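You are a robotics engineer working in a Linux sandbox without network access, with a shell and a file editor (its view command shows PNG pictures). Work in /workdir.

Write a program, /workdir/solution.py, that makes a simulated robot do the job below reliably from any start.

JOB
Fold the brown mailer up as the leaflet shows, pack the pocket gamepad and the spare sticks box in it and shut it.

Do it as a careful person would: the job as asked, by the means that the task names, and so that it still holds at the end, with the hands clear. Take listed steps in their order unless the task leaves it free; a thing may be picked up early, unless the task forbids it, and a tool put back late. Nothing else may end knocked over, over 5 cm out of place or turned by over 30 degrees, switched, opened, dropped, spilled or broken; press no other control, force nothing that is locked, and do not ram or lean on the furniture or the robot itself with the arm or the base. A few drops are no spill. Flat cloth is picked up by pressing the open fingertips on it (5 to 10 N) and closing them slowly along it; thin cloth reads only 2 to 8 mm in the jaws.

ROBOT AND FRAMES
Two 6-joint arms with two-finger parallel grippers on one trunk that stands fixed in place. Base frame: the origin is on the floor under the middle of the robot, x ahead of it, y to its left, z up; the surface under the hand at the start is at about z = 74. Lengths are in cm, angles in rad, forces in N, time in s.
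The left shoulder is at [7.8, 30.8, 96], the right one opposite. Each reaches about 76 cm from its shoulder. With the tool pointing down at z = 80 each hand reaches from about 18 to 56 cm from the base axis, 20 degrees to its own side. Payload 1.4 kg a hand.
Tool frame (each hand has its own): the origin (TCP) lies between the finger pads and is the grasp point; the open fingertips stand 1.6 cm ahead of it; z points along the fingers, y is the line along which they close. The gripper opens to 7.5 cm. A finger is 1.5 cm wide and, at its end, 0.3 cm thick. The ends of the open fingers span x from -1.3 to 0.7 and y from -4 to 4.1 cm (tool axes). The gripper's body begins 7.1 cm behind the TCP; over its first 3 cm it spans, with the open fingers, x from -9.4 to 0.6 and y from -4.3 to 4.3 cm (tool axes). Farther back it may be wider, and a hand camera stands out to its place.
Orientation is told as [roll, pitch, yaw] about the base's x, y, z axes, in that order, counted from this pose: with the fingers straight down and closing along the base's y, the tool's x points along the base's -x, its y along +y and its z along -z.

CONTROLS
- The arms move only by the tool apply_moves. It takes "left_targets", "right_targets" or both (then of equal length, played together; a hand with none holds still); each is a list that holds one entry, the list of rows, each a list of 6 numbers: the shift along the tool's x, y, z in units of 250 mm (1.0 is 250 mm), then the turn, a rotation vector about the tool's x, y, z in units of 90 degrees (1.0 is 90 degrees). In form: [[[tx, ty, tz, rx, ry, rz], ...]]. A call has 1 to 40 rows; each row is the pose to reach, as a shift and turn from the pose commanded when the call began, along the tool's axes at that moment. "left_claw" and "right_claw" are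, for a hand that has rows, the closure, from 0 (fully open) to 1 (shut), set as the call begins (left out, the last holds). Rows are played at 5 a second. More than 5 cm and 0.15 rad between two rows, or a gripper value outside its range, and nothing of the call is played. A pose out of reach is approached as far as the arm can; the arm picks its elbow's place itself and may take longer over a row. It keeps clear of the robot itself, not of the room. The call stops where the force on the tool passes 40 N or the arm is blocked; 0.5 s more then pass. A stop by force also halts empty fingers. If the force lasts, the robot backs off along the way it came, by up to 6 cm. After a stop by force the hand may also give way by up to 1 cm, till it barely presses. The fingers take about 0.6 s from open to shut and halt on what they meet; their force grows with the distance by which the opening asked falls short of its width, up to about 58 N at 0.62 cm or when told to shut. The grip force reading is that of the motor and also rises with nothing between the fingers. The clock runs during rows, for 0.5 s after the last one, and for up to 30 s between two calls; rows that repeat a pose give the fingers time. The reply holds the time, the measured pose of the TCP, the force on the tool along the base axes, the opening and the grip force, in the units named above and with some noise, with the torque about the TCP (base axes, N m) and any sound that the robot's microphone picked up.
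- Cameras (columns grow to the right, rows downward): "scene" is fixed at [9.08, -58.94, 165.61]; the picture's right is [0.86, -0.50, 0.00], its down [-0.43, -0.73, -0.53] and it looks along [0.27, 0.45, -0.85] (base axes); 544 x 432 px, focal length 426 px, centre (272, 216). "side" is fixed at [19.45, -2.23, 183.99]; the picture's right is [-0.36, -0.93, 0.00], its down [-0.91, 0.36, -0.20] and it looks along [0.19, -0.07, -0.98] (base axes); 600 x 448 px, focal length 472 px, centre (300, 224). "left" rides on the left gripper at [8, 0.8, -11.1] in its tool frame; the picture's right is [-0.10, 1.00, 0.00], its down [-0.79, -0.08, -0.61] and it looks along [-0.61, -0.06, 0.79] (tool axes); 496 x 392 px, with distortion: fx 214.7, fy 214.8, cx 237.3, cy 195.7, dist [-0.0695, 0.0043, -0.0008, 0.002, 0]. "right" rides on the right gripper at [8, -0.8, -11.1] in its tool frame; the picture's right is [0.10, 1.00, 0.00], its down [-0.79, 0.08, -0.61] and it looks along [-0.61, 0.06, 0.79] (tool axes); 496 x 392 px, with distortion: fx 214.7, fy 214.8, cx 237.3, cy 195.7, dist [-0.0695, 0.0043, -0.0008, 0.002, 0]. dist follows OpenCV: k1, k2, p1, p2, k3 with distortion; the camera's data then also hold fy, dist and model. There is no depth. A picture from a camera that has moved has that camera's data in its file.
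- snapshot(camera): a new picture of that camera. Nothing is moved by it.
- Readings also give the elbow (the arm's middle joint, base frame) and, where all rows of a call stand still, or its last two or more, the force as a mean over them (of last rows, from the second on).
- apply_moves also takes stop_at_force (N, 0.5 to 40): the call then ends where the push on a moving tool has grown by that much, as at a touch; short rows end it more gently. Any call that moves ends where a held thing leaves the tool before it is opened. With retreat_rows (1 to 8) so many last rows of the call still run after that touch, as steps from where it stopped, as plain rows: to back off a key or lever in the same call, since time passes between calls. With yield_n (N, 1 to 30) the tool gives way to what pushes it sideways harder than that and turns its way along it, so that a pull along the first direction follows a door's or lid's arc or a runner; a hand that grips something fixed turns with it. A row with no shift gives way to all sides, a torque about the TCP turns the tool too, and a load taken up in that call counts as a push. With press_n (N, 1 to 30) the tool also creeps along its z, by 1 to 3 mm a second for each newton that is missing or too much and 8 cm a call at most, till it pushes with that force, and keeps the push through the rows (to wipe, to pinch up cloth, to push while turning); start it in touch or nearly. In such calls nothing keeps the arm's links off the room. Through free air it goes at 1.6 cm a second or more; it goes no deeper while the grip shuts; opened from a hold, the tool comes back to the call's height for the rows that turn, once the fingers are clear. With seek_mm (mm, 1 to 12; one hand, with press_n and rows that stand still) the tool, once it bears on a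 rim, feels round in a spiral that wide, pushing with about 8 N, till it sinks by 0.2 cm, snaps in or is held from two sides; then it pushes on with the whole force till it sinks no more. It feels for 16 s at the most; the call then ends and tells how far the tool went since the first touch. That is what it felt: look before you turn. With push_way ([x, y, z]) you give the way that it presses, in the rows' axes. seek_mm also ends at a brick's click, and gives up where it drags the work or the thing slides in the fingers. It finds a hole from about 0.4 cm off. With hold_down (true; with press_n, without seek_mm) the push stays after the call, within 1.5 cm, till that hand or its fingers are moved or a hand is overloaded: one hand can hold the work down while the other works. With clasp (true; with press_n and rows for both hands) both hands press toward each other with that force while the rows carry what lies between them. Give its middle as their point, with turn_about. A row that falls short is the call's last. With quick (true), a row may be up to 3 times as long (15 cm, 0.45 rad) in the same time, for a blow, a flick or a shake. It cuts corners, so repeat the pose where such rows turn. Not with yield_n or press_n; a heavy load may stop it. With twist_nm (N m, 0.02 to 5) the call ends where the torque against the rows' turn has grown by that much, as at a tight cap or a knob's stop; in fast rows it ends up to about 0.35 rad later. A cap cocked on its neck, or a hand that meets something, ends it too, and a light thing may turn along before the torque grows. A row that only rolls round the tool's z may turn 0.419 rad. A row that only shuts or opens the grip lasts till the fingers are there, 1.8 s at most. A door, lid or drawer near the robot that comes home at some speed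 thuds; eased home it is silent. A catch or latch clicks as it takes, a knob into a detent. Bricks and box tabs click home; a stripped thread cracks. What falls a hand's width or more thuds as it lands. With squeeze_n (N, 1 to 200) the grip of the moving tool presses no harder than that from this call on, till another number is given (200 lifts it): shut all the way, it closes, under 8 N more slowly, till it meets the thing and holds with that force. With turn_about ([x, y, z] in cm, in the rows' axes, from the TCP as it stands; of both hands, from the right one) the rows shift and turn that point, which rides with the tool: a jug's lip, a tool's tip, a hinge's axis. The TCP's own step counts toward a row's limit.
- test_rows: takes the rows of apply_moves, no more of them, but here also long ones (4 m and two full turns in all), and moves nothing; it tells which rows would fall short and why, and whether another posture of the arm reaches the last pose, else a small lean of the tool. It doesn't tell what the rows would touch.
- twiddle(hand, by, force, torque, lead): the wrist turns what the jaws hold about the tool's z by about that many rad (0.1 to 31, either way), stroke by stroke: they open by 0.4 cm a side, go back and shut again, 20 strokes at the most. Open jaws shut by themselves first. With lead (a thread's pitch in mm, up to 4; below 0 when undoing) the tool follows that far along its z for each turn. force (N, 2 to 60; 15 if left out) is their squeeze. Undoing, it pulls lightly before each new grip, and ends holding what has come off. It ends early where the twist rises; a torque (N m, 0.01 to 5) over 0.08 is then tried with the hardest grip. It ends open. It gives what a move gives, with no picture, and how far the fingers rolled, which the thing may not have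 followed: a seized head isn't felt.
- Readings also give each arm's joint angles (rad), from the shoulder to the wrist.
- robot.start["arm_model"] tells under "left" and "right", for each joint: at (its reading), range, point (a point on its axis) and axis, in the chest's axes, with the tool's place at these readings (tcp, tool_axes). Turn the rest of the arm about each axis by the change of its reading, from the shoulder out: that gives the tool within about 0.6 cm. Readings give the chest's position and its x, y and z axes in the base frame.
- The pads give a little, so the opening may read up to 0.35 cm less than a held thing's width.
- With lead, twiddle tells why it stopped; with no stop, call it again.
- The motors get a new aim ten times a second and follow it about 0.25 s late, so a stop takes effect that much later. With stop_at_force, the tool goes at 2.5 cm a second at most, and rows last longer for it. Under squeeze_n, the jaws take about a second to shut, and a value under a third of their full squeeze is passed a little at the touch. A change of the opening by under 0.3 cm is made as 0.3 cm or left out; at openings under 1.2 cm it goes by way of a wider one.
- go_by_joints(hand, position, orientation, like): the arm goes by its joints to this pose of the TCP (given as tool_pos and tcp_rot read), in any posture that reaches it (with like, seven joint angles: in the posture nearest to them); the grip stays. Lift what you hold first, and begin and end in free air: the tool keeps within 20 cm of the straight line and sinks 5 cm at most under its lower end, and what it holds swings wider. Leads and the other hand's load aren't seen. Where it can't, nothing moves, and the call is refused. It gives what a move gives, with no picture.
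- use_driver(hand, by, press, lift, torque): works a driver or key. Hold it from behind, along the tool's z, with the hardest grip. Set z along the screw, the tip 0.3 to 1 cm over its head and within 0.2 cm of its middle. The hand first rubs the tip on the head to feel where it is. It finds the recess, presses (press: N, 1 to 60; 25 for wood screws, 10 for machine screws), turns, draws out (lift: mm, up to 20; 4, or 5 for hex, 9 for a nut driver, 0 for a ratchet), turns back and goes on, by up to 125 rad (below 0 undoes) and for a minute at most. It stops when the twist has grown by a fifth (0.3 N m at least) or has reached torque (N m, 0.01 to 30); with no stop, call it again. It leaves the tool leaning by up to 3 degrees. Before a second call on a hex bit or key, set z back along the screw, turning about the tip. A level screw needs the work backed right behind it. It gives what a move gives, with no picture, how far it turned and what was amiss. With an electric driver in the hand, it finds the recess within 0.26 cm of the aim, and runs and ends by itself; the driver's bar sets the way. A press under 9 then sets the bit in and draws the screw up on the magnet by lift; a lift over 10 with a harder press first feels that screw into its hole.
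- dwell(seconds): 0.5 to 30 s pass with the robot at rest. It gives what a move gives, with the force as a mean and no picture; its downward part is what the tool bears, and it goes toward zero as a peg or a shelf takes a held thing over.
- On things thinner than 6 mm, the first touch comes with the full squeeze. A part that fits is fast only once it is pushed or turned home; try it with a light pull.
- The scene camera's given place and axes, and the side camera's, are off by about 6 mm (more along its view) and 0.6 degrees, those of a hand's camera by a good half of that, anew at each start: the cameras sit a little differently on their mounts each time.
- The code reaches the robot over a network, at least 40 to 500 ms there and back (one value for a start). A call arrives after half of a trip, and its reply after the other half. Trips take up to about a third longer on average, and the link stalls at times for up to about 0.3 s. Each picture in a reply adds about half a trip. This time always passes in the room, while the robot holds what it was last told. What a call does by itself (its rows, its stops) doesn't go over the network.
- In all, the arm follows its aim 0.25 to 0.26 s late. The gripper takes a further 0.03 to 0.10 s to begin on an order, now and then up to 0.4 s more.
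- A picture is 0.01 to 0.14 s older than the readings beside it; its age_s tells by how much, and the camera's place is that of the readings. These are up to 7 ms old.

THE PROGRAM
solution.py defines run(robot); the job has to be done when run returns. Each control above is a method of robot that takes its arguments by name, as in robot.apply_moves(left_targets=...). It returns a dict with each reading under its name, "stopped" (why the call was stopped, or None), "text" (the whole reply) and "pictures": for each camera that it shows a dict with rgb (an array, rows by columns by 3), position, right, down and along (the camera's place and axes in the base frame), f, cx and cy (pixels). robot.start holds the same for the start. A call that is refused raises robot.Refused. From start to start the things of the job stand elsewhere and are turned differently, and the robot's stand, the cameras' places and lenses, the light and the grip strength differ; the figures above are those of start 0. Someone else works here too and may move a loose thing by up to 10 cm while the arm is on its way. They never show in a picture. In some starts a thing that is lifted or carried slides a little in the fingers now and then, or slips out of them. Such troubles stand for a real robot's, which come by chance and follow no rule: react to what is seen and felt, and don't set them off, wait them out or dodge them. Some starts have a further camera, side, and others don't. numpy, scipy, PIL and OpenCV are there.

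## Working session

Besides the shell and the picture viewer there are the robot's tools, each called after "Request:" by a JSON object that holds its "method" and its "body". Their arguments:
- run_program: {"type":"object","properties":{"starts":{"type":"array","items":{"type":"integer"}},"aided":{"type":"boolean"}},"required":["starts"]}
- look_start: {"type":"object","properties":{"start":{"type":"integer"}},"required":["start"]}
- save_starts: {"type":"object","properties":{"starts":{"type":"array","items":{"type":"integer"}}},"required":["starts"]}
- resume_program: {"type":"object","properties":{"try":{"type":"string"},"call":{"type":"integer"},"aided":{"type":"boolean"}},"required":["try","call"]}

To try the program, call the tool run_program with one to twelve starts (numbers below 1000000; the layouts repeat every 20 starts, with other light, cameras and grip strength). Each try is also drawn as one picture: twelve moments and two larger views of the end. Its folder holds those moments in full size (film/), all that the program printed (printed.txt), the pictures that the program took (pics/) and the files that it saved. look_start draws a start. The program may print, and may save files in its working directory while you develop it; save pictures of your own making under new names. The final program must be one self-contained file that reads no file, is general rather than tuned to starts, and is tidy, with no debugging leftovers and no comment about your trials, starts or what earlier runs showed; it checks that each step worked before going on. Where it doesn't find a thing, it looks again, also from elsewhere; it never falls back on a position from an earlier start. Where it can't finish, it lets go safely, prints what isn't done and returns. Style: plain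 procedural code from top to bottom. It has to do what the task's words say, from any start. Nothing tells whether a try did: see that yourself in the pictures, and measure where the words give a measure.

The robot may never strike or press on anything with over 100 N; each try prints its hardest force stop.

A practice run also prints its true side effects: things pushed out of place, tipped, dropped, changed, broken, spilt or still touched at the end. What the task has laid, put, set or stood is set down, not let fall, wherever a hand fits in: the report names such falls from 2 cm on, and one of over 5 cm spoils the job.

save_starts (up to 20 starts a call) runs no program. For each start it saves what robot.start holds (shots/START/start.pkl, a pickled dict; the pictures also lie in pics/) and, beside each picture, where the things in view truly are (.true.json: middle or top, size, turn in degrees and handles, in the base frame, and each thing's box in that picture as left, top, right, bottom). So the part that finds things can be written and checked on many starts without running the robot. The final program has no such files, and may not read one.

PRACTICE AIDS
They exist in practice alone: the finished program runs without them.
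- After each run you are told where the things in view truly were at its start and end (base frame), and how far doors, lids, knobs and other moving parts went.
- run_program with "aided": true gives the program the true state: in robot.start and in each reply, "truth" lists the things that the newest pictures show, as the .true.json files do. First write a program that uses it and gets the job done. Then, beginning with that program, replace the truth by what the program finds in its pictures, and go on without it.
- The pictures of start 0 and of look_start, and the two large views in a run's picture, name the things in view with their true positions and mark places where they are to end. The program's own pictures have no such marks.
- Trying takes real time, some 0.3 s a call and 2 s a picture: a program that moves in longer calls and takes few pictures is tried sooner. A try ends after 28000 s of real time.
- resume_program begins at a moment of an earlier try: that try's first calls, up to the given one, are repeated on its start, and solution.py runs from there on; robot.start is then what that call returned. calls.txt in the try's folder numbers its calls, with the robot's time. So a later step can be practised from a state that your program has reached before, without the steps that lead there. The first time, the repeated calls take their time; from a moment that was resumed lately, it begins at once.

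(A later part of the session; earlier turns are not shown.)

```bash
cd /workdir && sed -n 1,370p src/job.py
```

```text
# ---- The single steps ----

def other(hand):
    return HANDS[hand == "left"]


def shifted(w, dz=0.0, push=None, step=None):
    """The same waypoint higher up, or with another push or pace."""
    w = w + np.r_[0, 0, dz, np.zeros(8)]
    w[6:9] = w[6:9] if push is None else push
    w[9] = w[9] if step is None else step
    return w


def backed(w, distance):
    """The same waypoint, drawn back along the fingers."""
    w = shifted(w, 0, 0, 2.5)
    w[:3] -= distance * tool(w)[:3, 2]
    return w


def aside(hand, tip, yaw, lean):
    """A waypoint in the free air on a hand's side of the mailer."""
    return spot(tip, yaw, lean, step=4, side=SIDE[hand], frame=np.clip(S["box"], [34, -8, -10], [40, 8, 10]))


def beside(hand, like=None):
    """The place high beside the mailer where a hand waits, looks and turns, with the hand turned as in the waypoint like."""
    w = aside(hand, (-2, 23, 15), 0, (-8, 17))
    if like is not None:
        w[3:6] = like[3], *(0.5 * (like[4:6] + w[4:6]))
    return w


def travel(goals, claws={}):
    """Take free hands to waypoints. A hand that has far to turn does so beside the mailer."""
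    paths = {}
    for h, w in goals.items():
        now = S["goal"][h]
        paths[h] = [beside(h, now), beside(h), beside(h, w), w] if abs(now[3] - w[3]) > 35 else [w]
        paths[h] = [shifted(p, 0, 0, 4) for p in paths[h]]
        S["trim"][h] = np.zeros(3)
    move(paths, claws)


def press_on(spots, claws={}, height=5.0):
    """Come down on the card from above and then push as the waypoints say."""
    move({h: [shifted(w, height, 0, 4), shifted(w, 0.9, 0, 2.5)] for h, w in spots.items()}, claws)
    for h in spots:
        trim(h)
    move({h: [shifted(w, -0.45, 0, 0.35), w] for h, w in spots.items()})


def settled(hand):
    """The hand's goal, moved to where its fingers stand, so that they drag nothing along as the push ends."""
    return S["goal"][hand] + np.r_[0.8 * off_goal(hand)[:2], np.zeros(9)]


def lift_off(hands, height=5.0):
    move({h: [shifted(settled(h), 0, 0), shifted(settled(h), height, 0, 2.5)] for h in hands})


def let_go(hand, back=5.0, width=7.5):
    """Stop pushing, open the fingers and draw them back along their length."""
    w = settled(hand)
    if np.any(w[6:9]):
        move({hand: [shifted(w, 0, (0, 0, -2))]}, {hand: claw(opening(hand) + 0.35)})
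    move({hand: [shifted(w, 0, 0)] * 2}, {hand: claw(width)}, squeeze_n=200)
    move({hand: [backed(w, back)]})
    S["trim"][hand] = np.zeros(3)


def calibrate():
    """Find the flat blank, and learn from pictures of it in many postures where the hands and their cameras truly are."""
    for lookout in ((30, 17, 21), (36, 23, 21), (29, 13, 17), (33, 19, 19)):
        for h in sorted(HANDS, key=lambda h: SIDE[h] * S["goal"][h][1]):
            jump(h, spot(lookout, side=SIDE[h], frame=(0, 0, 0)))
        views = [dict(v, weight=0.5) for v in photos(HANDS)]
        S["box"], score = best_match(views, "card", CARD, BLANK, range(-76, 77, 4), 3)
        if score < 0.4:
            continue
        frame = np.clip(S["box"], [30, -5, -8], [34, 5, 8])
        for h in HANDS:
            jump(other(h), spot((0, 30, 17), side=-SIDE[h], frame=frame))
            for posture in [((2, 6, 12), 0, (0, 0)), ((-3, 2, 8), -50, (-16, -18)), ((0, 6, 8), -80, (-4, 25)), ((10, 3, 7), -25, (-20, 30)),
                            ((3, 12, 7), -27, (25, 15)), ((-2, 12, 6), 20, (-10, 28)), ((2, 0, 9), 70, (0, 5))]:
                jump(h, spot(*posture, side=SIDE[h], frame=frame))
                views.append(dict(photos([h])[0], weight=1.0))
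        for h in HANDS[::-1]:
            jump(h, beside(h))
        views += [dict(v, weight=0.5) for v in photos(HANDS)]
        for v in views:
            v["seen"], v["count"] = flat_fit(v, inv(eye(v)) @ flat_pose(*S["box"]))
        good = [v for v in views if v["count"] > 80]
        if all(sum(v["hand"] == h for v in good) >= 7 for h in HANDS) and fit_arms(good, S["box"]).max() < 2.5:
            S["views"] = views
            return map_table(views)
    raise GiveUp("the flat mailer wasn't found")


def look(creases=()):
    """Find the mailer's place and the angles of these creases with the free hands' cameras; from elsewhere too, if need be."""
    hands = [h for h in HANDS if h != S["holder"]]
    bent = {n for n in PANELS if S["angles"][n] or n in creases}
    loose = {"lid"} if S["angles"]["outerL"] > 70 else {"back", "floor"} if bent == {"back"} else {"back", "front"} & bent
    creases = sorted({*creases, *loose})
    S["views"] = []
    for lookout in (((-2, 23, 15), 0, (-8, 17)), ((4, 25, 17), -30, (0, 15))):
        travel({h: aside(h, *lookout) for h in hands})
        for h in hands:
            if h in S["adrift"] and not S["holder"]:
                jump(h, S["goal"][h])
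        S["views"] += photos(hands)
        if find_mailer(S["views"], creases) > 0.8:
            return
        creases = sorted({*creases, *bent})
    raise GiveUp("the mailer can't be made out")


def locate(name):
    """Where a thing lies on the table. If the last pictures don't show it, the hands look round."""
    place = find_thing(name, S["views"])
    for lookout in (((10, 26, 15), 0, (-8, 0)), ((8, 30, 12), -30, (0, -5)), ((-2, 32, 17), 0, (0, 0))):
        if place is None:
            travel({h: aside(h, *lookout) for h in HANDS})
            S["views"] = photos(HANDS)
            place = find_thing(name, S["views"])
    if place is None:
        raise GiveUp("the %s wasn't found" % name)
    return place


def grasp(hand, place, like=None):
    """The waypoint for taking a thing at (x, y, yaw): the way round that suits the arm, or that of the waypoint like, and
    leaning no more than it takes to keep the elbow well bent."""
    inward = (6, 30 * SIDE[hand]) - place[:2]
    yaws = sorted(place[2] % 180 - [0, 180], key=lambda yaw: abs(yaw - (-30 * SIDE[hand] if like is None else like[3])))
    for lean in range(0, 34, 3):
        for yaw in yaws if like is None else yaws[:1]:
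            w = np.r_[place[:2], TABLE + 0.45 + lean / 60, yaw, lean * inward / np.linalg.norm(inward), 0, 0, 0, 2.5, 0]
            goal = tool(shifted(w, 5))
            q = joints_for(hand, goal)[0]
            if q[2] > np.radians(40) and np.abs(true_pose(hand, q) - goal).max() < 0.1:
                return w
    raise Failed("the %s hand can't reach %s" % (hand, place[:2].round()))


def holds(hand, name):
    return abs(opening(hand) - THINGS[name]["width"]) < 0.45


def take(name):
    """Pick a thing up by its long sides, once a close look shows that it lies where the hand has gone. Tells the hand."""
    place = locate(name)
    hand = HANDS[int(place[1] < S["box"][1])]
    travel({other(hand): beside(other(hand))})
    down = grasp(hand, place)
    way = [aside(hand, (4, 28, 11), SIDE[hand] * w[3], (0, 0)) for w in (S["goal"][hand], down)]
    move({hand: way + [shifted(down, 7, step=4)]}, {hand: 0}, squeeze_n=200)
    for _ in range(4):
        move({hand: [shifted(down, 4)]})
        place = find_thing(name, photos([hand]), place)
        if place is None:
            raise Failed("the %s has gone" % name)
        aimed, down = down, grasp(hand, place, down)
        if np.linalg.norm((down - aimed)[:2]) < 1.5 and abs(down[3] - aimed[3]) < 12:
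            break
    trim(hand)
    move({hand: [shifted(down, 2.5), shifted(down, 1, step=1.0), shifted(down, step=0.5)]})
    if off_goal(hand)[2] > 0.8:
        raise Failed("a finger came down on the %s" % name)
    move({hand: [down] * 4}, {hand: 1}, squeeze_n=15)
    if not holds(hand, name):
        raise Failed("the %s isn't in the hand" % name)
    S["taken"] = hand, name, down
    move({hand: [shifted(down, 1.5, step=1.0)]}, again=0)
    return hand


def set_down(hand, w):
    """Lower the held thing till the fingertips are at the waypoint, and let it go if it has got there."""
    name = S["taken"][1]
    move({hand: [backed(w, 1.5)]}, again=0)
    trim(hand, (1, 1, 0))
    move({hand: [shifted(w, 0, 0, 0.6), shifted(w, 0, (0, 0, -2))]}, again=0)
    if off_goal(hand)[2] > 1.2 or not holds(hand, name):
        raise Failed("the %s didn't get to its place" % name)
    S["taken"] = None
    move({hand: [shifted(w, 0, 0)] * 2}, {hand: claw(THINGS[name]["width"] + 0.6)}, squeeze_n=200)
    move({hand: [shifted(backed(w, 2.5), step=1.0), backed(w, 9)]})


def better_place(name, busy):
    """A place (x, y, yaw) nearby with more room for a thing that is in the way; None if it isn't, or there is none."""
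    places = {n: locate(n) for n in THINGS}
    shapes = {n: footprint([THINGS[n]["outline"]], places[n]) for n in THINGS}
    others = (S["mat"] & ~S["free"] & ~widened(shapes[name], 3)) | shapes[[n for n in THINGS if n != name][0]]
    here = distance_to(busy)[shapes[name]].min() - 2.2
    if here > -1:
        return None
    room = np.min([distance_to(busy) - 2.2, distance_to(others) - 2.2, distance_to(~S["mat"]) - 0.5], 0)
    side = np.sign(places[name][1] - S["box"][1])
    reach = np.linalg.norm(GRID - (6, 30 * side), axis=-1)
    toil = 0.03 * np.linalg.norm(GRID - places[name][:2], axis=-1) + 0.15 * np.maximum(abs(reach - 35) - 11, 0) + 9 * (side * GRID[..., 1] < 5)
    found = []
    for turn in range(-90, 90, 15):
        kernel = footprint([THINGS[name]["outline"]], np.array([0, 0, places[name][2] + turn]), 0, np.full(2, -7), (29, 29))
        least = cv2.erode(np.minimum(room, 0.5), np.uint8(kernel))
        cell = np.unravel_index(np.argmax(least - toil), toil.shape)
        found.append((least[cell] - toil[cell] - abs(turn) / 400, least[cell], *GRID[cell], places[name][2] + turn))
    return np.array(max(found)[2:]) if max(found)[1] > here + 0.7 else None


def park(name, busy):
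    place = better_place(name, busy)
    hand = take(name)
    set_down(hand, grasp(hand, place))


def put_in(name, floor):
    """Set a thing down lengthwise in the middle of the mailer, at this height. The hand leans away from the upright lid."""
    hand = take(name)
    down = spot((1.2, 0.7, floor + 1.0), -90, (-13, 0), side=SIDE[hand])
    way = [aside(hand, (4, 28, 9), SIDE[hand] * S["goal"][hand][3], (0, 0)), aside(hand, (-2, 25, 9), -90, (-10, 0))]
    move({hand: [shifted(S["goal"][hand], 6, 0, 2.5)] + [shifted(w, step=3) for w in way] + [backed(down, 8 - floor)]}, again=0)
    trim(hand)
    set_down(hand, down)


def packed(name, floor):
    """Whether the last pictures show a thing in the mailer."""
    place = find_thing(name, S["views"], S["box"], floor)
    return place is not None and np.all(abs(carry(inv(flat_pose(*S["box"])), (*place[:2], 0))[:2]) < (4, 7))


def slide(force=7.0):
    """Press a finger on each side of the mailer and draw it to its place. A hand that falls short draws a little harder."""
    def on(hand, frame, push=(0, 0, 0)):
        w = spot((1.0, 12.5, 0.3), step=1.5, side=SIDE[hand], frame=frame)
        w[3:9] = np.r_[-60 * SIDE[hand], 0, 8 * SIDE[hand], push]
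        return w

    def way(hand, frame):
        step = (on(hand, frame + 0.1 * course) - on(hand, frame))[:2]
        return step / max(np.linalg.norm(step), 0.04)

    def tips():
        return np.array([carry(where(h), TIP)[:2] for h in HANDS])

    travel({h: shifted(on(h, S["box"]), 7) for h in HANDS}, {h: 1 for h in HANDS})
    press_on({h: on(h, S["box"], (0, 0, -force)) for h in HANDS})
    first, start, target = tips(), S["box"], S["place"]
    pull = dict.fromkeys(HANDS, 0.43 * force)
    for _ in range(6):
        course = target - S["box"]
        frames = np.linspace(S["box"], target, 5)
        move({h: [on(h, f, np.r_[pull[h] * way(h, f), -force]) for f in frames] for h in HANDS}, rest=1)
        turn = np.degrees(np.angle(complex(*(tips()[0] - tips()[1])) / complex(*(first[0] - first[1]))))
        S["box"] = np.r_[tips().mean(0) + rot("z", turn)[:2, :2] @ (start[:2] - first.mean(0)), start[2] + turn]
        if np.all(np.abs(S["box"] - target) < [0.5, 0.9, 1.8]):
            break
        for h in HANDS:
            short = (on(h, target) - on(h, S["box"]))[:2] @ way(h, target)
            pull[h] = min(pull[h] + np.clip(0.35 * short, -0.6, 0.45), 0.75 * force)
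    move({h: [shifted(settled(h), 0, (0, 0, -force))] for h in HANDS})
    lift_off(HANDS)


def crack(hand, edge, out, top):
    """Stand one finger on the card and catch a flap's edge with the other, then tip the hand by top degrees, and the flap
    with it. edge is a place on the flap's edge, and out is 1 or -1 as that edge looks along x."""
    foot = np.array(edge) - (7.05 * out, 0)

    def astride(tilt, width=7.45, inward=0.0, share=1.0):
        c, s = dirs(tilt)
        part = (1 - share) * width
        return spot((foot[0] + part * c * out, foot[1], 0.22 - part * s), -90, (out * tilt, 0), (-inward * out, 0, -21),
                    finger=out * (part - width / 2), side=SIDE[hand])

    def tips():
        T = inv(flat_pose(*S["box"])) @ where(hand)
        return sorted(carry(T, [TIP + [0, s * opening(hand) / 2, 0] for s in (1, -1)]) * [1, SIDE[hand], 1], key=lambda p: p[0] * out)

    tilt = 1.6
    travel({hand: shifted(astride(tilt, share=0.85), 7)}, {hand: 0})
    press_on({hand: astride(tilt, share=0.85)})
    for _ in range(3):
        inner, outer = tips()
        high = outer[2] - inner[2] + 0.26
        if abs(high) < 0.06:
            break
        tilt += 10 * high
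        move({hand: [astride(tilt, share=0.85)]})
    move({hand: [astride(tilt, 7.1, 1.5, 0.85)]}, {hand: 1}, rest=3, squeeze_n=8)
    width = opening(hand)
    if width > 6.2:
        foot[0] = tips()[0][0] - S["trim"][hand][0]
        angles = np.r_[-1:3, 3.5, 5, 7, 9:top + 1:3]
        move({hand: [astride(tilt + 1.5, width, 2, 0.7)] * 2 + [astride(tilt, width, 6, 0.9)] + [astride(-a, width, 6) for a in angles]},
             {hand: 1}, squeeze_n=10)
    let_go(hand)


def behind_flap(angle, length, depth, along=0.0, torque=0.0):
    """For a fingertip that pushes a flap up from behind, depth below its edge: its way out from the crease and its height,
    and the same two parts of its push. along is the push toward the crease that keeps the edge on the finger."""
    c, s = dirs(angle)
    if angle <= 90:
        out, up = length * c + 0.45, length * s + 0.15 - depth
    else:
        out, up = (length - depth) * c + 0.35 * s, (length - depth) * s + 0.15 - 0.15 * c
    across = torque / (length - depth * (angle > 70))
    return out, max(up, 0.35), -along * c - across * s, -along * s + across * c


def raise_back(hand, top, seconds):
    """Get a finger behind a wing of the lid and swing the back wall up to this angle, while the other hand holds the floor down."""
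    def at(angle, along=0.0, torque=0.0, clear=0.0, step=2.5):
        out, up, push_out, push_up = behind_flap(angle, 16.4, 1.9, along, torque)
        far = np.clip(np.linalg.norm(spot((5.66 + out, 9.75, 0), side=SIDE[hand])[:2] - (6, 30 * SIDE[hand])) - 45, 0, 12)
        lean = np.interp(angle, [10, 100], [3, 8]) - far * np.interp(angle, [15, 38], [0, 2]), 3 + 2 * far
        return spot((5.66 + out + clear, 9.75, up), np.interp(angle, [10, 100, 170], [80, 65, 50]), lean, (push_out, 0, push_up), step,
                    side=SIDE[hand])

    def pushing(angle, torque=20, step=2.5):
        return at(angle, np.interp(angle, [20, 45, 60, 90], [3.5, 2.2, 1.5, 0]), torque, step=step)

    holder, start, rest = other(hand), S["angles"]["back"] - 0.5, 0.6 * top - 12
    hold = (spot((0, 10.7, 0.3), 70, (4, 25), (0, 0, -15), side=SIDE[holder]) if top < 120 else
            spot((0, 18, 0.3), -90, (0, 38), (0, 0, -18), side=SIDE[holder]))
    travel({holder: shifted(hold, 9), hand: spot((4, 20, 17), 75, side=SIDE[hand])}, {holder: 1, hand: 1})
    press_on({holder: hold})
    move({hand: [shifted(at(start, clear=1.3), 5.5), shifted(at(start, clear=1.3), 3, step=0.9)]})
    trim(hand)
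    move({hand: [at(start, clear=1.3, step=1.0), at(start, step=0.6)]})
    move({hand: [pushing(start, 0), pushing(start + 5, step=0.6), pushing(start + 12, step=1.2)]})
    move({hand: [pushing(a) for a in np.linspace(start + 12, top, int((top - start) / 9))[1:]]})
    S["reply"] = S["robot"].dwell(seconds=seconds)
    easing = [at(a, 0, 20 * (a - rest) / (top - rest)) for a in np.linspace(top, rest, 8)[1:]]
    move({hand: easing + [at(rest, clear=1.0), shifted(at(rest, clear=1.0), 5)]})
    lift_off([holder])


def raise_front(hand):
    """Get a finger behind the front wall and bend it far over, while the other hand holds the floor down."""
    def at(angle, along=0.0, torque=0.0, clear=0.0, step=2.0):
        out, up, push_out, push_up = behind_flap(angle, 6.3, 1.8, along, torque)
        return spot((-5.86 - out - clear, 2.6, up + 0.3), -90, (0, 32), (-push_out, 0, push_up), step, side=SIDE[hand])

    holder, start = other(hand), S["angles"]["front"] - 1
    clear = {h: spot((x, 15, 10), -90, (0, 30), side=SIDE[h]) for h, x in ((holder, 0), (hand, -8))}
    travel(clear, {holder: 1, hand: 1})
    press_on({holder: spot((2.5, 4, 0.3), -90, (-3, 38), (0, 0, -16), side=SIDE[holder])})
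    move({hand: [shifted(at(start, clear=1.0), 6), shifted(at(start, clear=1.0), 1.5)]})
    trim(hand)
    move({hand: [at(start, clear=1.0, step=0.7), at(start, step=0.5)]})
    course = [(22, 3.5, 6, 0.5), (35, 3, 12, 0.7), (50, 1.8, 18, 0.8), *[(a, 0, 19, 1.2) for a in (70, 90, 110, 125)], (142, 0, 24, 1.2)]
    move({hand: [at(start, 3.5 * (start < 45))] + [at(a, along, torque, step=step) for a, along, torque, step in course if a > start]})
    move({hand: [at(152, 0, 48, step=1.2)]}, rest=15)
    move({hand: [at(145, 0, 22), at(125, 0, 11), at(105, 0, 4), at(88), at(80, clear=1.0), shifted(at(80, clear=1.0), 6)]})
    lift_off([holder], 9)
    travel(clear)


def on_lid(hand, lift=0.0, force=0.0, tilt=0.0):
    """A waypoint for holding the edge of the lid, which leans back by tilt."""
    R = rot("y", tilt)
    yaw, lean = turn_and_lean(R @ attitude(-90, (-1, 55 + 5 * lift)))
```

```bash
cd /workdir && sed -n 371,740p src/job.py
```

```text
    return spot(R @ (0, 7.8 + lift, 11.5 + 1.5 * lift) + (5.5, 0, 0), yaw, lean, R @ (0, 0, -force), 1.0, side=SIDE[hand])


def release():
    """The hand that holds the mailer lets go."""
    hand, S["holder"] = S["holder"], None
    if hand:
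        move({hand: [shifted(settled(hand), 0, 0)]})
        let_go(hand, *{"lid": (10, 7.5), "front": (7, 2.2)}[S["held_by"]])
        travel({hand: beside(hand, S["goal"][hand])})


def take_hold(hand, part):
    """Pinch the edge of the lid or of the front wall, bear down on it, and look where that leaves the mailer."""
    if S["holder"]:
        release()
        look()
    if part == "lid":
        tilt = np.clip(90 - S["angles"]["back"] - S["angles"]["lid"] / 2, 0, 12)
        grip, width, way_in = on_lid(hand, tilt=tilt), 7.5, 10
        bearing = [on_lid(hand, 0, 5, tilt), shifted(on_lid(hand, 0, 5), step=0.5)]
    else:
        grip, width, way_in = spot((-5.7, 5.3, 5.1), -90, (-3, 53), side=SIDE[hand]), 3.5, 7
        bearing = [shifted(grip, 0, (0, 0, -8))]
    travel({hand: backed(grip, way_in)}, {hand: claw(width)})
    move({hand: [shifted(grip, step=2.0)]})
    trim(hand)
    move({hand: [grip]}, {hand: claw(2.0)})
    move({hand: [grip]}, {hand: 1}, rest=3, squeeze_n=200)
    if not 0.08 < opening(hand) < 0.5:
        raise Failed("the hand hasn't got the card")
    move({hand: bearing})
    S["angles"]["back"] = 90
    S.update(holder=hand, held_by=part)
    look()


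def strayed(limits):
    return S["place"] is not None and np.any(abs(S["box"] - S["place"]) > limits)


def hold(hand, part):
    """Keep the mailer in place with this hand, by the edge of its upright lid or of its front wall. By the lid it is also
    drawn back to its place."""
    if (S["holder"], S["held_by"]) != (hand, part):
        take_hold(hand, part)
    if part == "lid" and strayed([0.8, 1.6, 3.2]):
        move({hand: [on_lid(hand), on_lid(hand, 0.5)]})
        S["box"] = S["place"]
        move({hand: [on_lid(hand, 0.5), on_lid(hand), on_lid(hand, 0, 5)]})
        look()


def draw_back():
    hold(S["holder"] or "left", "lid")
    release()


def fold_ear(hand, end):
    """Swing the ear of the back wall (end 1) or of the front wall (end -1) far in, so that it comes to rest about square."""
    def at(angle, torque=0.0, clear=0.0):
        c, s = dirs(angle)
        off = clear + np.interp(angle, [0, 30], [1.0 + 0.3 * end, 0.65])
        lean = [np.interp(angle, [0, 90, 150], v) for v in (([-8, -18, -33], [32, 34, 33]) if end > 0 else ([-8, 0, 5], [25, 25, 24]))]
        return spot((end * (5.95 - 4.1 * s + off * c), 9.5 + 4.1 * c + off * s, 2.4), 72, lean,
                    np.array([-end * c, -s, 0]) * torque / 4.5, 2.0, side=SIDE[hand])

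    start = at(-8 + 8 * end, clear=1.2)
    travel({hand: start + np.r_[rot("z", S["box"][2]) @ (0, 4 * SIDE[hand], 3), np.zeros(8)]}, {hand: 1})
    move({hand: [start]})
    trim(hand)
    move({hand: [at(0), at(20, 4)] + [at(a, 4.5) for a in (40, 60, 80, 100, 118, 135)] + [at(152, 5)]}, rest=15)
    move({hand: [at(135, 3.5), at(115, 2), at(95, 0.5), at(80, clear=0.5), at(75, clear=2.0), spot((-2, 19, 7), 72, (-5, 25), side=SIDE[hand])]})


def fold_ears(hand):
    hold(other(hand), "lid")
    for wall, end in (("back", 1), ("front", -1)):
        if S["angles"][wall + hand[0].upper()] < 70:
            fold_ear(hand, end)


def right_front(hand):
    """Tip the front wall inward, so that it comes to rest as upright as it can."""
    at = lambda x, z, push=0, step=2.5: spot((x, 8, z), 0, (-15, 10), (push, 0, 0), step, side=SIDE[hand])
    travel({hand: at(-10.5, 10)}, {hand: 1})
    move({hand: [at(-10.5, 4.5), at(-6.6, 4.5, 1.5, 1.0)]}, rest=2)
    move({hand: [at(-10, 4.5), at(-10, 10), beside(hand)]})


def at_side(hand, y, z, lean, push=(0, 0), step=1.5, finger=0.0):
    """A waypoint for a hand that works on its side wall, with its jaws across the wall."""
    yaw, lean = turn_and_lean(rot("x", -lean) @ attitude(0, (np.interp(lean, [15, 50], [-17, -5]), 0)))
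    return spot((-3.3, y, z), yaw, lean, (0, *push), step, finger, SIDE[hand])


def raise_side(hand):
    """The hand on the lid tips the mailer, so that this one gets under the side flap and raises it."""
    at = lambda *a, **k: at_side(hand, *a, **k)

    def raising(angle, width=0.0):
        c, s = dirs(angle)
        r = np.interp(angle, [0, 35, 90], [11.6, 10.0, 9.2])
        return at(9.82 + r * c, 0.3 + r * s, np.interp(angle, [40, 80], [48, 54]), (-0.8 * s, 0.8 * c), finger=-width / 2)

    holder = other(hand)
    travel({hand: at(25, 8, 40)}, {hand: 1})
    move({hand: [at(25, 4, 48, step=2.5), at(25, 2, 48)], holder: [on_lid(holder), on_lid(holder, 1)]})
    trim(hand)
    move({hand: [at(24.5, 1.2, 48), at(21.6, 1.2, 48), raising(12)]})
    move({holder: [on_lid(holder), on_lid(holder, 0, 9)], hand: [raising(16), raising(22)]})
    if off_goal(holder)[2] > 1.0:
        raise Failed("the lid has slid in the fingers")
    S["box"] = S["box"] + off_goal(holder) * [0.5, 1, 0]  # the mailer has gone along with the holding hand
    move({hand: [raising(a) for a in (35, 50, 62)]})
    move({hand: [raising(65, 1.6)]}, {hand: claw(1.6)})
    move({hand: [raising(68, 3.2), raising(78, 3.2)]}, {hand: claw(3.2)})


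def latch_side(hand, hard):
    """With the outer fingertip on the outer wall, the flat of the inner finger bends the flap over and presses the ridge hard:
    the tabs only drop into their slots once its outer crease has given. The hand then turns upright, pinches the walls over
    the ears and, with a light grip, draws the inner one down till its tabs click."""
    def at(z, lean, push=(0, 0), width=3.2, y=9.97, step=1.0):
        return at_side(hand, y, z, lean, push, step, width / 2)

    trim(hand, (1, 0, 1))
    move({hand: [at(5.7, 54, (-1.5, 0), y=11.5), at(5.0, 54, (-3, -2), step=0.5)]})
    move({hand: [at(4.3, 54, (-2, -5), step=0.4)]})
    if hard:
        move({hand: [at(3.7, 54, (-2, -9), step=0.3), at(3.3, 54, (-2, -20))]}, rest=10)
        S["creased"] = True
        move({hand: [at(3.3, 40, (-2, -12))]})
    move({hand: [at(3.3, 25, (-1, -5)), at(2.9, 12, (-1, -2)), at(2.8, 0, (-1, -1))]})
    move({hand: [at(2.8, 0, width=2.0)]}, {hand: claw(2.0)})
    move({hand: [at(2.8, 0, width=0.9)]}, {hand: 1}, rest=3, squeeze_n=200)
    for _ in range(3):  # the jaws may leave out so small a change
        move({hand: [at(2.8, 0, width=0.9)]}, {hand: 1}, rest=5, squeeze_n=4)
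        if S["reply"][hand + "_grip_force"] < 15:
            break
        move({hand: [at(2.8, 0, width=0.9)]}, {hand: claw(1.5)}, rest=1)
    for squeeze, push in ((4, 4), (4, 7), (4, 10), (8, 13)):
        if not S["clicks"] and tip_at(hand)[2] > 1.2:
            move({hand: [at(2.8, 0, (0, -push), 0.9)]}, {hand: 1}, rest=2, squeeze_n=squeeze)
    S["goal"][hand][2] += min(off_goal(hand)[2], 0)
    let_go(hand, 7, 3.0)


def fold_side(hand):
    """Raise a side wall, unless it is partly up already, and roll its inner wall over the ears."""
    outer = S["angles"]["outer" + hand[0].upper()]
    hold(other(hand), "lid")
    if outer > 25:
        travel({hand: at_side(hand, 17, 4.4, 54, finger=1.6)}, {hand: claw(3.2)})
        move({hand: [at_side(hand, 13, 4.6, 54, finger=1.6)]})
    else:
        if S["angles"]["outer" + other(hand)[0].upper()] < 25:
            right_front(hand)
        raise_side(hand)
    latch_side(hand, outer > 78 or not S["creased"])
    S["rechecks"] += outer > 78


def latched(hand):
    """The side wall stands, and its tabs were heard or it has twice more been pressed home with nothing left to click."""
    return S["angles"]["outer" + hand[0].upper()] > 78 and (S["clicks"] > 0 or S["rechecks"] > 1)


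def on_flap(hand, lid, crease, turn, reach, lean, push=(0, 0, 0), step=2.0):
    """A waypoint for holding one of the lid's flaps, in the lid's own axes: crease is a point of the flap's crease, turn the
    flap's rotation about it, and reach the way from there to the fingertips. lid is the lid's angle."""
    R = rot("y", -lid)
    yaw, lean = turn_and_lean(R @ turn @ attitude(-90, (0, lean)))
    return spot([5.66, 0, 6.44] + R @ (crease + turn @ reach), yaw, lean, R @ push, step, side=SIDE[hand])


def fold_wing(hand):
    """Take a wing by its faces and turn it about its crease. Then, with one finger behind the lid, the other presses it nearly
    flat: it springs back to about square."""
    held = lambda angle: on_flap(hand, -6, (0, 8.67, 6.6), rot("z", angle), (0, 2.9, 0), 55)
    at = lambda x, y: on_flap(hand, -4, (x, y, 6.6), np.eye(3), (0, 0, 0), 60, step=1.2)
    hold(other(hand), "front")
    if S["angles"]["wing" + hand[0].upper()] < 35:
        travel({hand: backed(held(0), 6)}, {hand: claw(5)})
        trim(hand)
        move({hand: [held(0)]})
        move({hand: [held(0)] * 3}, {hand: 1}, squeeze_n=200)
        move({hand: [held(a) for a in np.linspace(0, 126, 13)[1:]]}, rest=2)
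        move({hand: [held(a) for a in (114, 102, 90, 78)]})
        let_go(hand, 6, 2.5)
        move({hand: [backed(held(a), 7) for a in (50, 25)]})
    travel({hand: backed(at(-1.3, 11.5), 3)}, {hand: claw(5)})
    move({hand: [at(-1.3, 11.5)]})
    trim(hand)
    move({hand: [at(-1.3, 7.2)]})
    move({hand: [at(-1.6, 6.0)]}, {hand: claw(3.5)})
    move({hand: [at(-0.45, 4.8)]}, {hand: claw(1.2)}, rest=8)
    move({hand: [at(-1.3, 7.2)]}, {hand: claw(4.4)})
    move({hand: [at(-1.3, 11), backed(at(-1.3, 11), 4)]})


def fold_tuck(hand):
    """Take the tuck by its faces and bend it over; the lid leans back with that."""
    at = lambda lid, angle, push=0: on_flap(hand, lid, (0, 1.5, 11), rot("y", -angle), (0, 0, 2.3), 22, (push, 0, -push))
    hold(other(hand), "front")
    travel({hand: spot((7.6, 13, 20.3), -90, (-4, 22), side=SIDE[hand])}, {hand: 0})
    trim(hand)
    move({hand: [shifted(at(-11, 15), 0.7), at(-11, 15)]})
    move({hand: [at(-11, 15, 0.5)] * 3}, {hand: 1}, squeeze_n=200)
    move({hand: [at(-16, 29, 1.3), at(-21, 43, 2), at(-26, 58, 2.3)]})
    move({hand: [at(-31, 74, 2.3), at(-35, 90, 2.5), at(-39, 103, 2.5), at(-43, 115, 2.5)]}, rest=2)
    move({hand: [at(-37, 98, 1.5), at(-31, 81, 0.7), at(-25, 64)]})
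    let_go(hand, 6, 3.5)
    move({hand: [spot((4, 14, 22), -90, (-15, 10), side=SIDE[hand])]})


def shut_lid(hand):
    """Take the lid and the tuck between the fingers like a roof, squeeze it till the tuck will pass the front wall, and turn
    it about the lid's crease. The finger on the lid then presses it home."""
    def at(lid, tuck, lean, width, inward=0.0, step=1.2):
        tip = rot("y", -lid) @ ([0, 0, 11] + rot("y", -tuck) @ [0.15, 0, 3.6])
        way = tip / np.linalg.norm(tip)
        return spot([5.66, 3.5, 6.44] + tip + rot("y", lean) @ [width / 2, 0, 0], -90, (lean, 0),
                    -inward * way + 0.8 * (lid > -10) * rot("y", -90) @ way, step, side=SIDE[hand])

    def on_top(lid, lean, width, force):
        tip = rot("y", -lid) @ [0.15, 0, 7.5]
        return spot([5.66, 3.5, 6.44] + tip - rot("y", lean) @ [width / 2, 0, 0], -90, (lean, 0),
                    rot("y", -lid) @ [-force, 0, 0], 1.2, side=SIDE[hand])

    hold(other(hand), "front")
    travel({hand: spot((5, 14, 22), -90, (-15, 10), side=SIDE[hand])}, {hand: claw(4.8)})
    move({hand: [shifted(at(-19, 60, -18, 4.8, step=3), 2)]})
    trim(hand)
    move({hand: [at(-19, 60, -18, 4.8), at(-6, 74, -5, 4.8, 1.0), at(8, 88, 6, 4.8, 2.2)]})
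    move({hand: [at(17, 101, 9, 4.8, 3.2), at(24, 107, 9, 4.8, 3.5)]})
    trim(hand)
    move({hand: [at(24, 112, 9, 4.0, 2.5)]}, {hand: claw(4.0)})
    release()
    for lid in (38, 50, 60, 69):
        trim(hand)
        move({hand: [at(lid, 112, 33 - lid, 4.0, 0.6)]})
    move({hand: [on_top(71, -12, 4.7, 2.5)]}, {hand: claw(4.7)})
    move({hand: [on_top(78, 3, 5.8, 3), on_top(91, 12, 5.8, 5), on_top(92, 12, 5.8, 9)]}, {hand: claw(5.8)}, rest=8)
    lift_off([hand])


# ---- The job ----

def withdraw():
    """Put back what is being carried, let go of the card, and take the hands back beside the mailer, the holding one last."""
    for h in sorted(HANDS, key=lambda h: h == S["holder"]):
        with contextlib.suppress(Failed, S["robot"].Refused):
            if S["taken"] and S["taken"][0] == h and holds(*S["taken"][:2]):
                down = S["taken"][2]
                way = [aside(h, (x, 27, 9), SIDE[h] * w[3], (0, 0)) for x, w in ((-2, S["goal"][h]), (4, down))]
                move({h: [shifted(S["goal"][h], TABLE + 9 - S["goal"][h][2]), *way, shifted(down, 7)]}, again=0)
                set_down(h, down)
        with contextlib.suppress(Failed, S["robot"].Refused):
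            if h == S["holder"]:
                release()
        with contextlib.suppress(Failed, S["robot"].Refused):
            if np.linalg.norm((S["goal"][h] - beside(h))[:3]) > 3:
                let_go(h, 7, opening(h) + 1.5)
                travel({h: beside(h)})
        with contextlib.suppress(Failed, S["robot"].Refused):
            jump(h, beside(h))
    S["taken"] = None


def repeat(what, done, step, *args, rests={}):
    """Do a step and look at the outcome till done tells that it has worked. rests are the angles that it should leave."""
    for _ in range(8):
        if done():
            return
        if step not in (slide, draw_back) and strayed([1.7, 3.0, 6.0]):
            bring_to(S["place"])
        try:
            step(*args)
            S["angles"].update(rests)
        except (Failed, S["robot"].Refused) as why:
            print("%s: %s; trying again" % (what, why))
            withdraw()
        look(rests)
    if not done():
        raise GiveUp("couldn't " + what)


def fold(what, rests, slack, step, *args):
    """Repeat a step till these creases are seen to rest no more than slack short of their angles."""
    repeat(what, lambda: all(S["angles"][n] > angle - slack for n, angle in rests.items()), step, *args, rests=rests)


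def bring_to(place):
    """Bring the mailer to (x, y, yaw); from now on it is brought back there whenever it has strayed."""
    S["place"] = place
    repeat("bring the mailer within reach", lambda: not strayed([0.9, 1.6, 3.2]), slide if S["angles"]["back"] < 60 else draw_back)


def choose_places():
    """Where the blank should lie while its lid is raised, where it is folded, and the part of the table that this needs."""
    def area(x0, x1, y):
        return [(x0, -y), (x1, -y), (x1, y), (x0, y)]

    y = np.clip(0.6 * GRID[S["mat"]][:, 1].mean() - 1, -5, 5)
    farthest = max(27.5, GRID[S["mat"]][:, 0].min() + 2)
    room = [x for x in np.arange(27, farthest + 0.1, 0.5) if S["table"][footprint([PANELS["tuck"][3]], np.array([x, y, 0]))].all()]
    near, work = np.array([max(room, default=27), y, 0]), np.array([38.2, y, 0])
    busy = footprint([area(-6, 6, 23.5), area(-6, 0, 28), area(-10, 12, 17)], work) | footprint([area(20, 25, 13)], near)
    for t in np.linspace(0, 1, 12):
        busy |= footprint(BLANK, S["box"] + t * (near - S["box"])) | footprint([area(-6, 6, 23.5)], near + t * (work - near))
    return near, work, busy


def fold_up():
    calibrate()
    near, work, busy = choose_places()
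    for name in THINGS:
        repeat("move the %s out of the way" % name, lambda: better_place(name, busy) is None, park, name, busy)

    lead = HANDS[int(work[1] < 0)]
    bring_to(near)
    fold("lift the back wall", dict(back=9.5), 5.5, crack, lead, (11.62, 11.3), 1, 33)
    fold("raise the lid", dict(back=43), 12, raise_back, lead, 100, 1)
    bring_to(work)
    fold("lift the front wall", dict(front=25), 5, crack, lead, (-11.95, 5), -1, 42)
    fold("fold the front wall up", dict(front=84), 8, raise_front, lead)
    fold("fold the back wall up", dict(back=80), 8, raise_back, lead, 147, 10)
    for hand, k in (("right", "R"), ("left", "L")):
        fold("fold the %s ears in" % hand, {"back" + k: 87, "front" + k: 87}, 17, fold_ears, hand)
    for hand, k in (("left", "L"), ("right", "R")):
        S.update(clicks=0, rechecks=0, creased=False)
        repeat("latch the %s side wall" % hand, lambda: latched(hand), fold_side, hand,
               rests=dict.fromkeys(("front", "outer" + k, "top" + k, "inner" + k), 90))
    repeat("let go of the lid", lambda: not S["holder"], release)


def pack():
    S["loaded"], floor = True, CARD
    for name, thing in THINGS.items():
        repeat("pack the " + name, lambda: packed(name, floor), put_in, name, floor)
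        floor += thing["height"]


def shut():
    S["place"] = None
    lead = HANDS[int(S["box"][1] < 0)]
    for hand in (other(lead), lead):
        fold("fold the lid's %s wing" % hand, {"wing" + hand[0].upper(): 92}, 14, fold_wing, hand)
    fold("fold the tuck", dict(tuck=59, lid=-17), 20, fold_tuck, lead)
    fold("shut the lid", dict(lid=91, tuck=90), 6, shut_lid, lead)


def run(robot):
    begin(robot)
    to_do = ["fold the mailer up", "pack it", "shut it"]
    try:
        for part in (fold_up, pack, shut):
            part()
            to_do.pop(0)
        print("The mailer is folded, packed and shut.")
    except Exception as why:
        print("Stopped: %s. Still to do: %s." % (why, ", ".join(to_do)))
        withdraw()
```

```bash
cd /workdir && ls runs/078_start116/pics | tail -32; cat src/dbg.py | sed -n 1,200p; cat off.py; cat st.py; sed -n 322,346p runs/078_start116/calls.txt
```

```text
353_left.json
353_left.png
354_right.json
354_right.png
357_left.json
357_left.png
358_right.json
358_right.png
363_left.json
363_left.png
376_left.json
376_left.png
377_right.json
377_right.png
382_left.json
382_left.png
394_left.json
394_left.png
395_right.json
395_right.png
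398_left.json
398_left.png
399_right.json
399_right.png
402_left.json
402_left.png
403_right.json
403_right.png
406_left.json
406_left.png
407_right.json
407_right.png


import pickle, base64, zlib, sys
np.set_printoptions(precision=2, suppress=True, linewidth=200)
SHORT = {"front wall": "front", "back wall": "back", "lid": "lid", "tuck flap": "tuck"}
for _n, _k in (("left", "L"), ("right", "R")):
    SHORT.update({_n + " " + a: b + _k for a, b in {"front ear": "front", "back ear": "back", "outer wall": "outer", "wall top": "top", "inner wall": "inner", "lid wing": "wing"}.items()})
D = dict(box=None, angles={}, things={}, snaps=0, stage=0, said={}, file=None, what="", lastbox=None, fixes=0)


def fm(v, n=1):
    return "(" + ",".join("%.*f" % (n, x) for x in v) + ")"


def log(*a):
    if D["file"] is None:
        D["file"] = open("log.txt", "w", buffering=1)
    print(*a, file=D["file"])


def truth_of(r):
    ang, box = {}, None
    for t in r.get("truth") or []:
        if t["name"] == "brown mailer":
            box = np.r_[t["centre"], (t["yaw"] + 270) % 360 - 180, t["tilt"]]
        elif t["name"][13:] in SHORT and "now" in t:
            ang[SHORT[t["name"][13:]]] = t["now"]
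    return box, ang


def note_truth(r):
    box, ang = truth_of(r)
    D["fresh"] = ang
    D["angles"] = {**D["angles"], **ang}
    if box is not None:
        D["box"] = box
    for t in r.get("truth") or []:
        name = {"pocket gamepad": "gamepad", "spare sticks box": "sticks box"}.get(t["name"])
        if name:
            D["things"] = {**D["things"], name: np.array([*t["centre"], t["yaw"], t["tilt"]])}


def state():
    return {k: v for k, v in S.items() if k not in ("robot", "reply", "views")}


def callers(n=2):
    f, who = sys._getframe(2), []
    while f is not None and len(who) < n:
        if f.f_code.co_name not in ("send", "move", "wrapped", "<listcomp>", "<lambda>", "_send", "repeat", "fold"):
            who.append("%s:%d" % (f.f_code.co_name, f.f_lineno))
        f = f.f_back
    return "<".join(who)


def tell(tag, hands):
    r = S["reply"]
    note_truth(r)
    ch = {k: v for k, v in D["angles"].items() if abs(v - D["said"].get(k, 0)) > 1.4}
    D["said"].update(ch)
    moved = ""
    if D["box"] is not None:
        b = D["box"]
        if D["lastbox"] is None or np.any(abs(b - D["lastbox"]) > [0.25, 0.25, 9, 1.0, 1.5]):
            moved = "BOX%s err%s" % (fm(b[[0, 1, 3, 4]]), fm(S["box"] - b[[0, 1, 3]]))
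            D["lastbox"] = b
    for k, v in D["things"].items():
        if np.linalg.norm((v - D["said"].get(k, 0))[:3]) > 0.5:
            moved += " %s%s" % (k[:3].upper(), fm(v))
            D["said"][k] = v
    log("%d %.0f %s" % (S["robot"]._n - 1, r["time_s"], tag), moved, " ".join("%s=%.0f" % kv for kv in sorted(ch.items())), "|",
        *["%s%s off%s F%s%s" % (h[0], fm(tip_at(h)), fm(off_goal(h)), fm(r[h + "_contact_force"], 0), " w%.2f" % r[h + "_opening"]) for h in hands],
        *[l for l in r["text"].split("\n") if "sound" in l or "click" in l or "heard" in l or "out of reach" in l], r["stopped"] or "")


_send, _view_of, _find_mailer, _find_thing, _repeat, _calibrate, _choose, _run, _fit_arms = send, view_of, find_mailer, find_thing, repeat, calibrate, choose_places, run, fit_arms


def send(rows, claws, **options):
    why = _send(rows, claws, **options)
    tell(callers(), list(rows))
    return why


def photos(hands):
    S["reply"] = S["robot"].dwell(seconds=0.5)
    out = []
    for h in hands:
        r = S["robot"].snapshot(camera=h)
        note_truth(r)
        pickle.dump(dict(what=D["what"], who=callers(3), cam=h, pic=r["pictures"][h], q=joints(h), lean=leaning(h), box=D["box"], angles=D["angles"], fresh=D["fresh"], things=D["things"],
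                         t=S["reply"]["time_s"], opening={h: opening(h) for h in HANDS}, S=state()), open("snap%03d.pkl" % D["snaps"], "wb"))
        out.append(dict(view_of(h, r["pictures"][h], joints(h), leaning(h), opening(h)), n=D["snaps"]))
        D["snaps"] += 1
    return out


def find_mailer(views, names):
    share = _find_mailer(views, names)
    txt = "  LOOK %s share %.2f box %s" % ([v["n"] for v in views], share, fm(S["box"]))
    if D["box"] is None:
        log(txt, " ".join("%s=%.0f" % (n, S["angles"][n]) for n in names))
        return share
    e = S["box"] - D["box"][[0, 1, 3]]
    txt += " err " + fm(e, 2) + " " + " ".join("%s=%.0f/%.0f" % (n, S["angles"][n], D["angles"].get(n, -99)) for n in names)
    if SHADOW:
        if np.any(abs(e) > [0.4, 0.4, 2.0]):
            S["box"] = D["box"][[0, 1, 3]]
            txt += " FIXBOX"
        for n, a in D["angles"].items():
            if abs(S["angles"][n] - a) > (3 if n in ("back", "front") else 8):
                S["angles"][n] = a
                txt += " FIX" + n
        share = 1.0
    log(txt)
    return share


def find_thing(name, views, near=None, floor=0.0):
    place = _find_thing(name, views, near, floor)
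    t = D["things"].get(name)
    txt = "  THING %s %s near=%s floor=%.1f -> %s" % (name, [v["n"] for v in views][-3:], near is not None, floor, None if place is None else fm(place))
    if t is not None:
        txt += " true " + fm(t)
        there = abs(t[2] - 74 - floor - 0.9) < 1.0 and (near is None or np.linalg.norm(t[:2] - near[:2]) < (8 if floor else 14))
        if SHADOW and near is not None:
            if there and (place is None or np.linalg.norm(place[:2] - t[:2]) > 0.7):
                place, txt = t[[0, 1, 3]], txt + " FIXTHING"
            elif not there and place is not None:
                place, txt = None, txt + " FIXGHOST"
    log(txt)
    return place


def fit_arms(views, box):
    res = _fit_arms(views, box)
    log("  CAL", len(views), "residual %.2f" % res.max(), fm(S["box"], 2), None if D["box"] is None else fm(S["box"] - D["box"][[0, 1, 3]], 2))
    return res


def calibrate():
    if SAVED is None:
        _calibrate()


def choose_places():
    if "places" not in S:
        S["places"] = _choose()
        log("  PLACES", fm(S["places"][0]), fm(S["places"][1]))
    return S["places"]


def repeat(what, done, step, *args, rests={}):
    if D.get("depth"):
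        log("  NESTED", what, fm(S["box"]))
        print("stage", D["stage"], "re-placed")
        return _repeat(what, done, step, *args, rests=rests)
    D["stage"] += 1
    D["what"] = what
    if D["stage"] < S.get("stage", 0):
        return
    if D["stage"] > STOP:
        raise GiveUp("stop")
    if "views" not in S:
        look()
    S["stage"] = D["stage"]
    pickle.dump(dict(state(), _n=S["robot"]._n - 1, opening={h: opening(h) for h in HANDS}), open("state_%d.pkl" % D["stage"], "wb"))
    log("STAGE", D["stage"], what, "call", S["robot"]._n - 1)
    count = []
    D["depth"] = 1
    def counted():
        r = done()
        if not r:
            count.append(1)
            log("  TRY", len(count))
        return r
    _repeat(what, counted, step, *args, rests=rests)
    D["depth"] = 0
    if len(count) > 1:
        print("stage", D["stage"], what, "took", len(count))


def run(robot):
    if SAVED is not None:
        globals()["begin"] = restore
    note_truth(robot.start)
    _run(robot)
    log("END", S["reply"]["time_s"])


def restore(robot):
    S.update(loaded=False, place=None, adrift=set())
    S.update(pickle.loads(zlib.decompress(base64.b64decode(SAVED))))
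    S["angles"].setdefault("floor", 0.0)
    S.update(robot=robot, reply=robot.dwell(seconds=0.5))


def mark(name):
    pickle.dump(dict(state(), _n=S["robot"]._n - 1, opening={h: opening(h) for h in HANDS}), open("state_%s.pkl" % name, "wb"))
    log("MARK", name, "call", S["robot"]._n - 1)
import sys; sys.path.insert(0,'/workdir')
import pickle,glob,time,numpy as np,cv2
import solution as P
from solution import *
def snaps(run,start):
    d=glob.glob(f'/workdir/runs/{int(run):03d}_start{start}')[0]
    return [s for s in (pickle.load(open(f,'rb')) for f in sorted(glob.glob(d+'/snap*.pkl'))) if 'q' in s]
def starts(run): return sorted(int(d.split('start')[1]) for d in glob.glob(f'/workdir/runs/{int(run):03d}_start*'))
def use(s):
    S.clear(); S["loaded"]=False; S.update(pickle.loads(pickle.dumps(s['S']))); S['tint']={h:(t[0],t[-1]) for h,t in S['tint'].items()}; S['reply']={h+'_joint angles':np.insert(S['told'][h],2,0) for h in HANDS}
def view(s): return P._view_of(s['cam'],s['pic'],s['q'],s['lean'],s['opening'][s['cam']])
def mont(ims,cols,sc=1,out='/workdir/t/a.png'):
    ims=[cv2.resize(i,None,fx=sc,fy=sc,interpolation=cv2.INTER_AREA if sc<1 else cv2.INTER_CUBIC) for i in ims]
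    while len(ims)%cols: ims.append(np.zeros_like(ims[0]))
    cv2.imwrite(out,np.vstack([np.hstack(ims[i:i+cols]) for i in range(0,len(ims),cols)]))
import sys,pickle,zlib,base64,glob
if len(sys.argv)<2:
    open('/workdir/src/saved.py','w').write('\n\nSAVED = None\n'); sys.exit()
d=glob.glob('/workdir/runs/%03d_start%s'%(int(sys.argv[1]),sys.argv[2]))[0]
s=pickle.load(open(d+'/state_%s.pkl'%sys.argv[3],'rb'))
open('/workdir/src/saved.py','w').write('\n\nSAVED = "%s"\n'%base64.b64encode(zlib.compress(pickle.dumps(s))).decode())
print(d.split('/')[-1],'call',s['_n'])
322 599.1 s apply_moves
323 600.5 s apply_moves
324 604.7 s apply_moves
325 605.7 s go_by_joints
326 606.6 s go_by_joints
327 607.6 s apply_moves
328 608.9 s dwell
329 609.1 s snapshot
330 609.5 s snapshot
331 610.9 s apply_moves
332 615.3 s apply_moves
333 616.5 s apply_moves
334 617.8 s dwell
335 618.0 s snapshot
336 620.0 s apply_moves
337 623.4 s apply_moves
338 624.6 s apply_moves
339 629.2 s apply_moves
340 630.6 s apply_moves
341 632.2 s apply_moves
342 633.4 s apply_moves
343 635.4 s apply_moves
344 640.6 s apply_moves
345 641.8 s dwell
346 642.1 s snapshot
```

```bash
cd /workdir && python3 - <<'E'
import cv2,numpy as np
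d='runs/078_start116/pics/'
ns=['376_left','377_right','382_left','394_left','395_right','398_left','399_right','402_left','403_right']
ims=[cv2.imread(d+n+'.png') for n in ns]
for i,n in zip(ims,ns): cv2.putText(i,n,(5,20),0,0.6,(0,255,255),2)
cv2.imwrite('t/a.png',np.vstack([np.hstack(ims[i:i+3]) for i in range(0,9,3)]))
E
cat runs/078_start116/pics/394_left.json
```

```text
{"position": [27.43, 29.95, 99.35], "right": [0.1973, 0.9483, -0.2486], "down": [0.6912, 0.0454, 0.7213], "along": [0.6953, -0.3141, -0.6464], "f": 214.7, "cx": 237.3, "cy": 195.7, "fy": 214.8, "dist": [-0.0695, 0.0043, -0.0008, 0.002, 0], "model": "radial", "age_s": 0.02}
```

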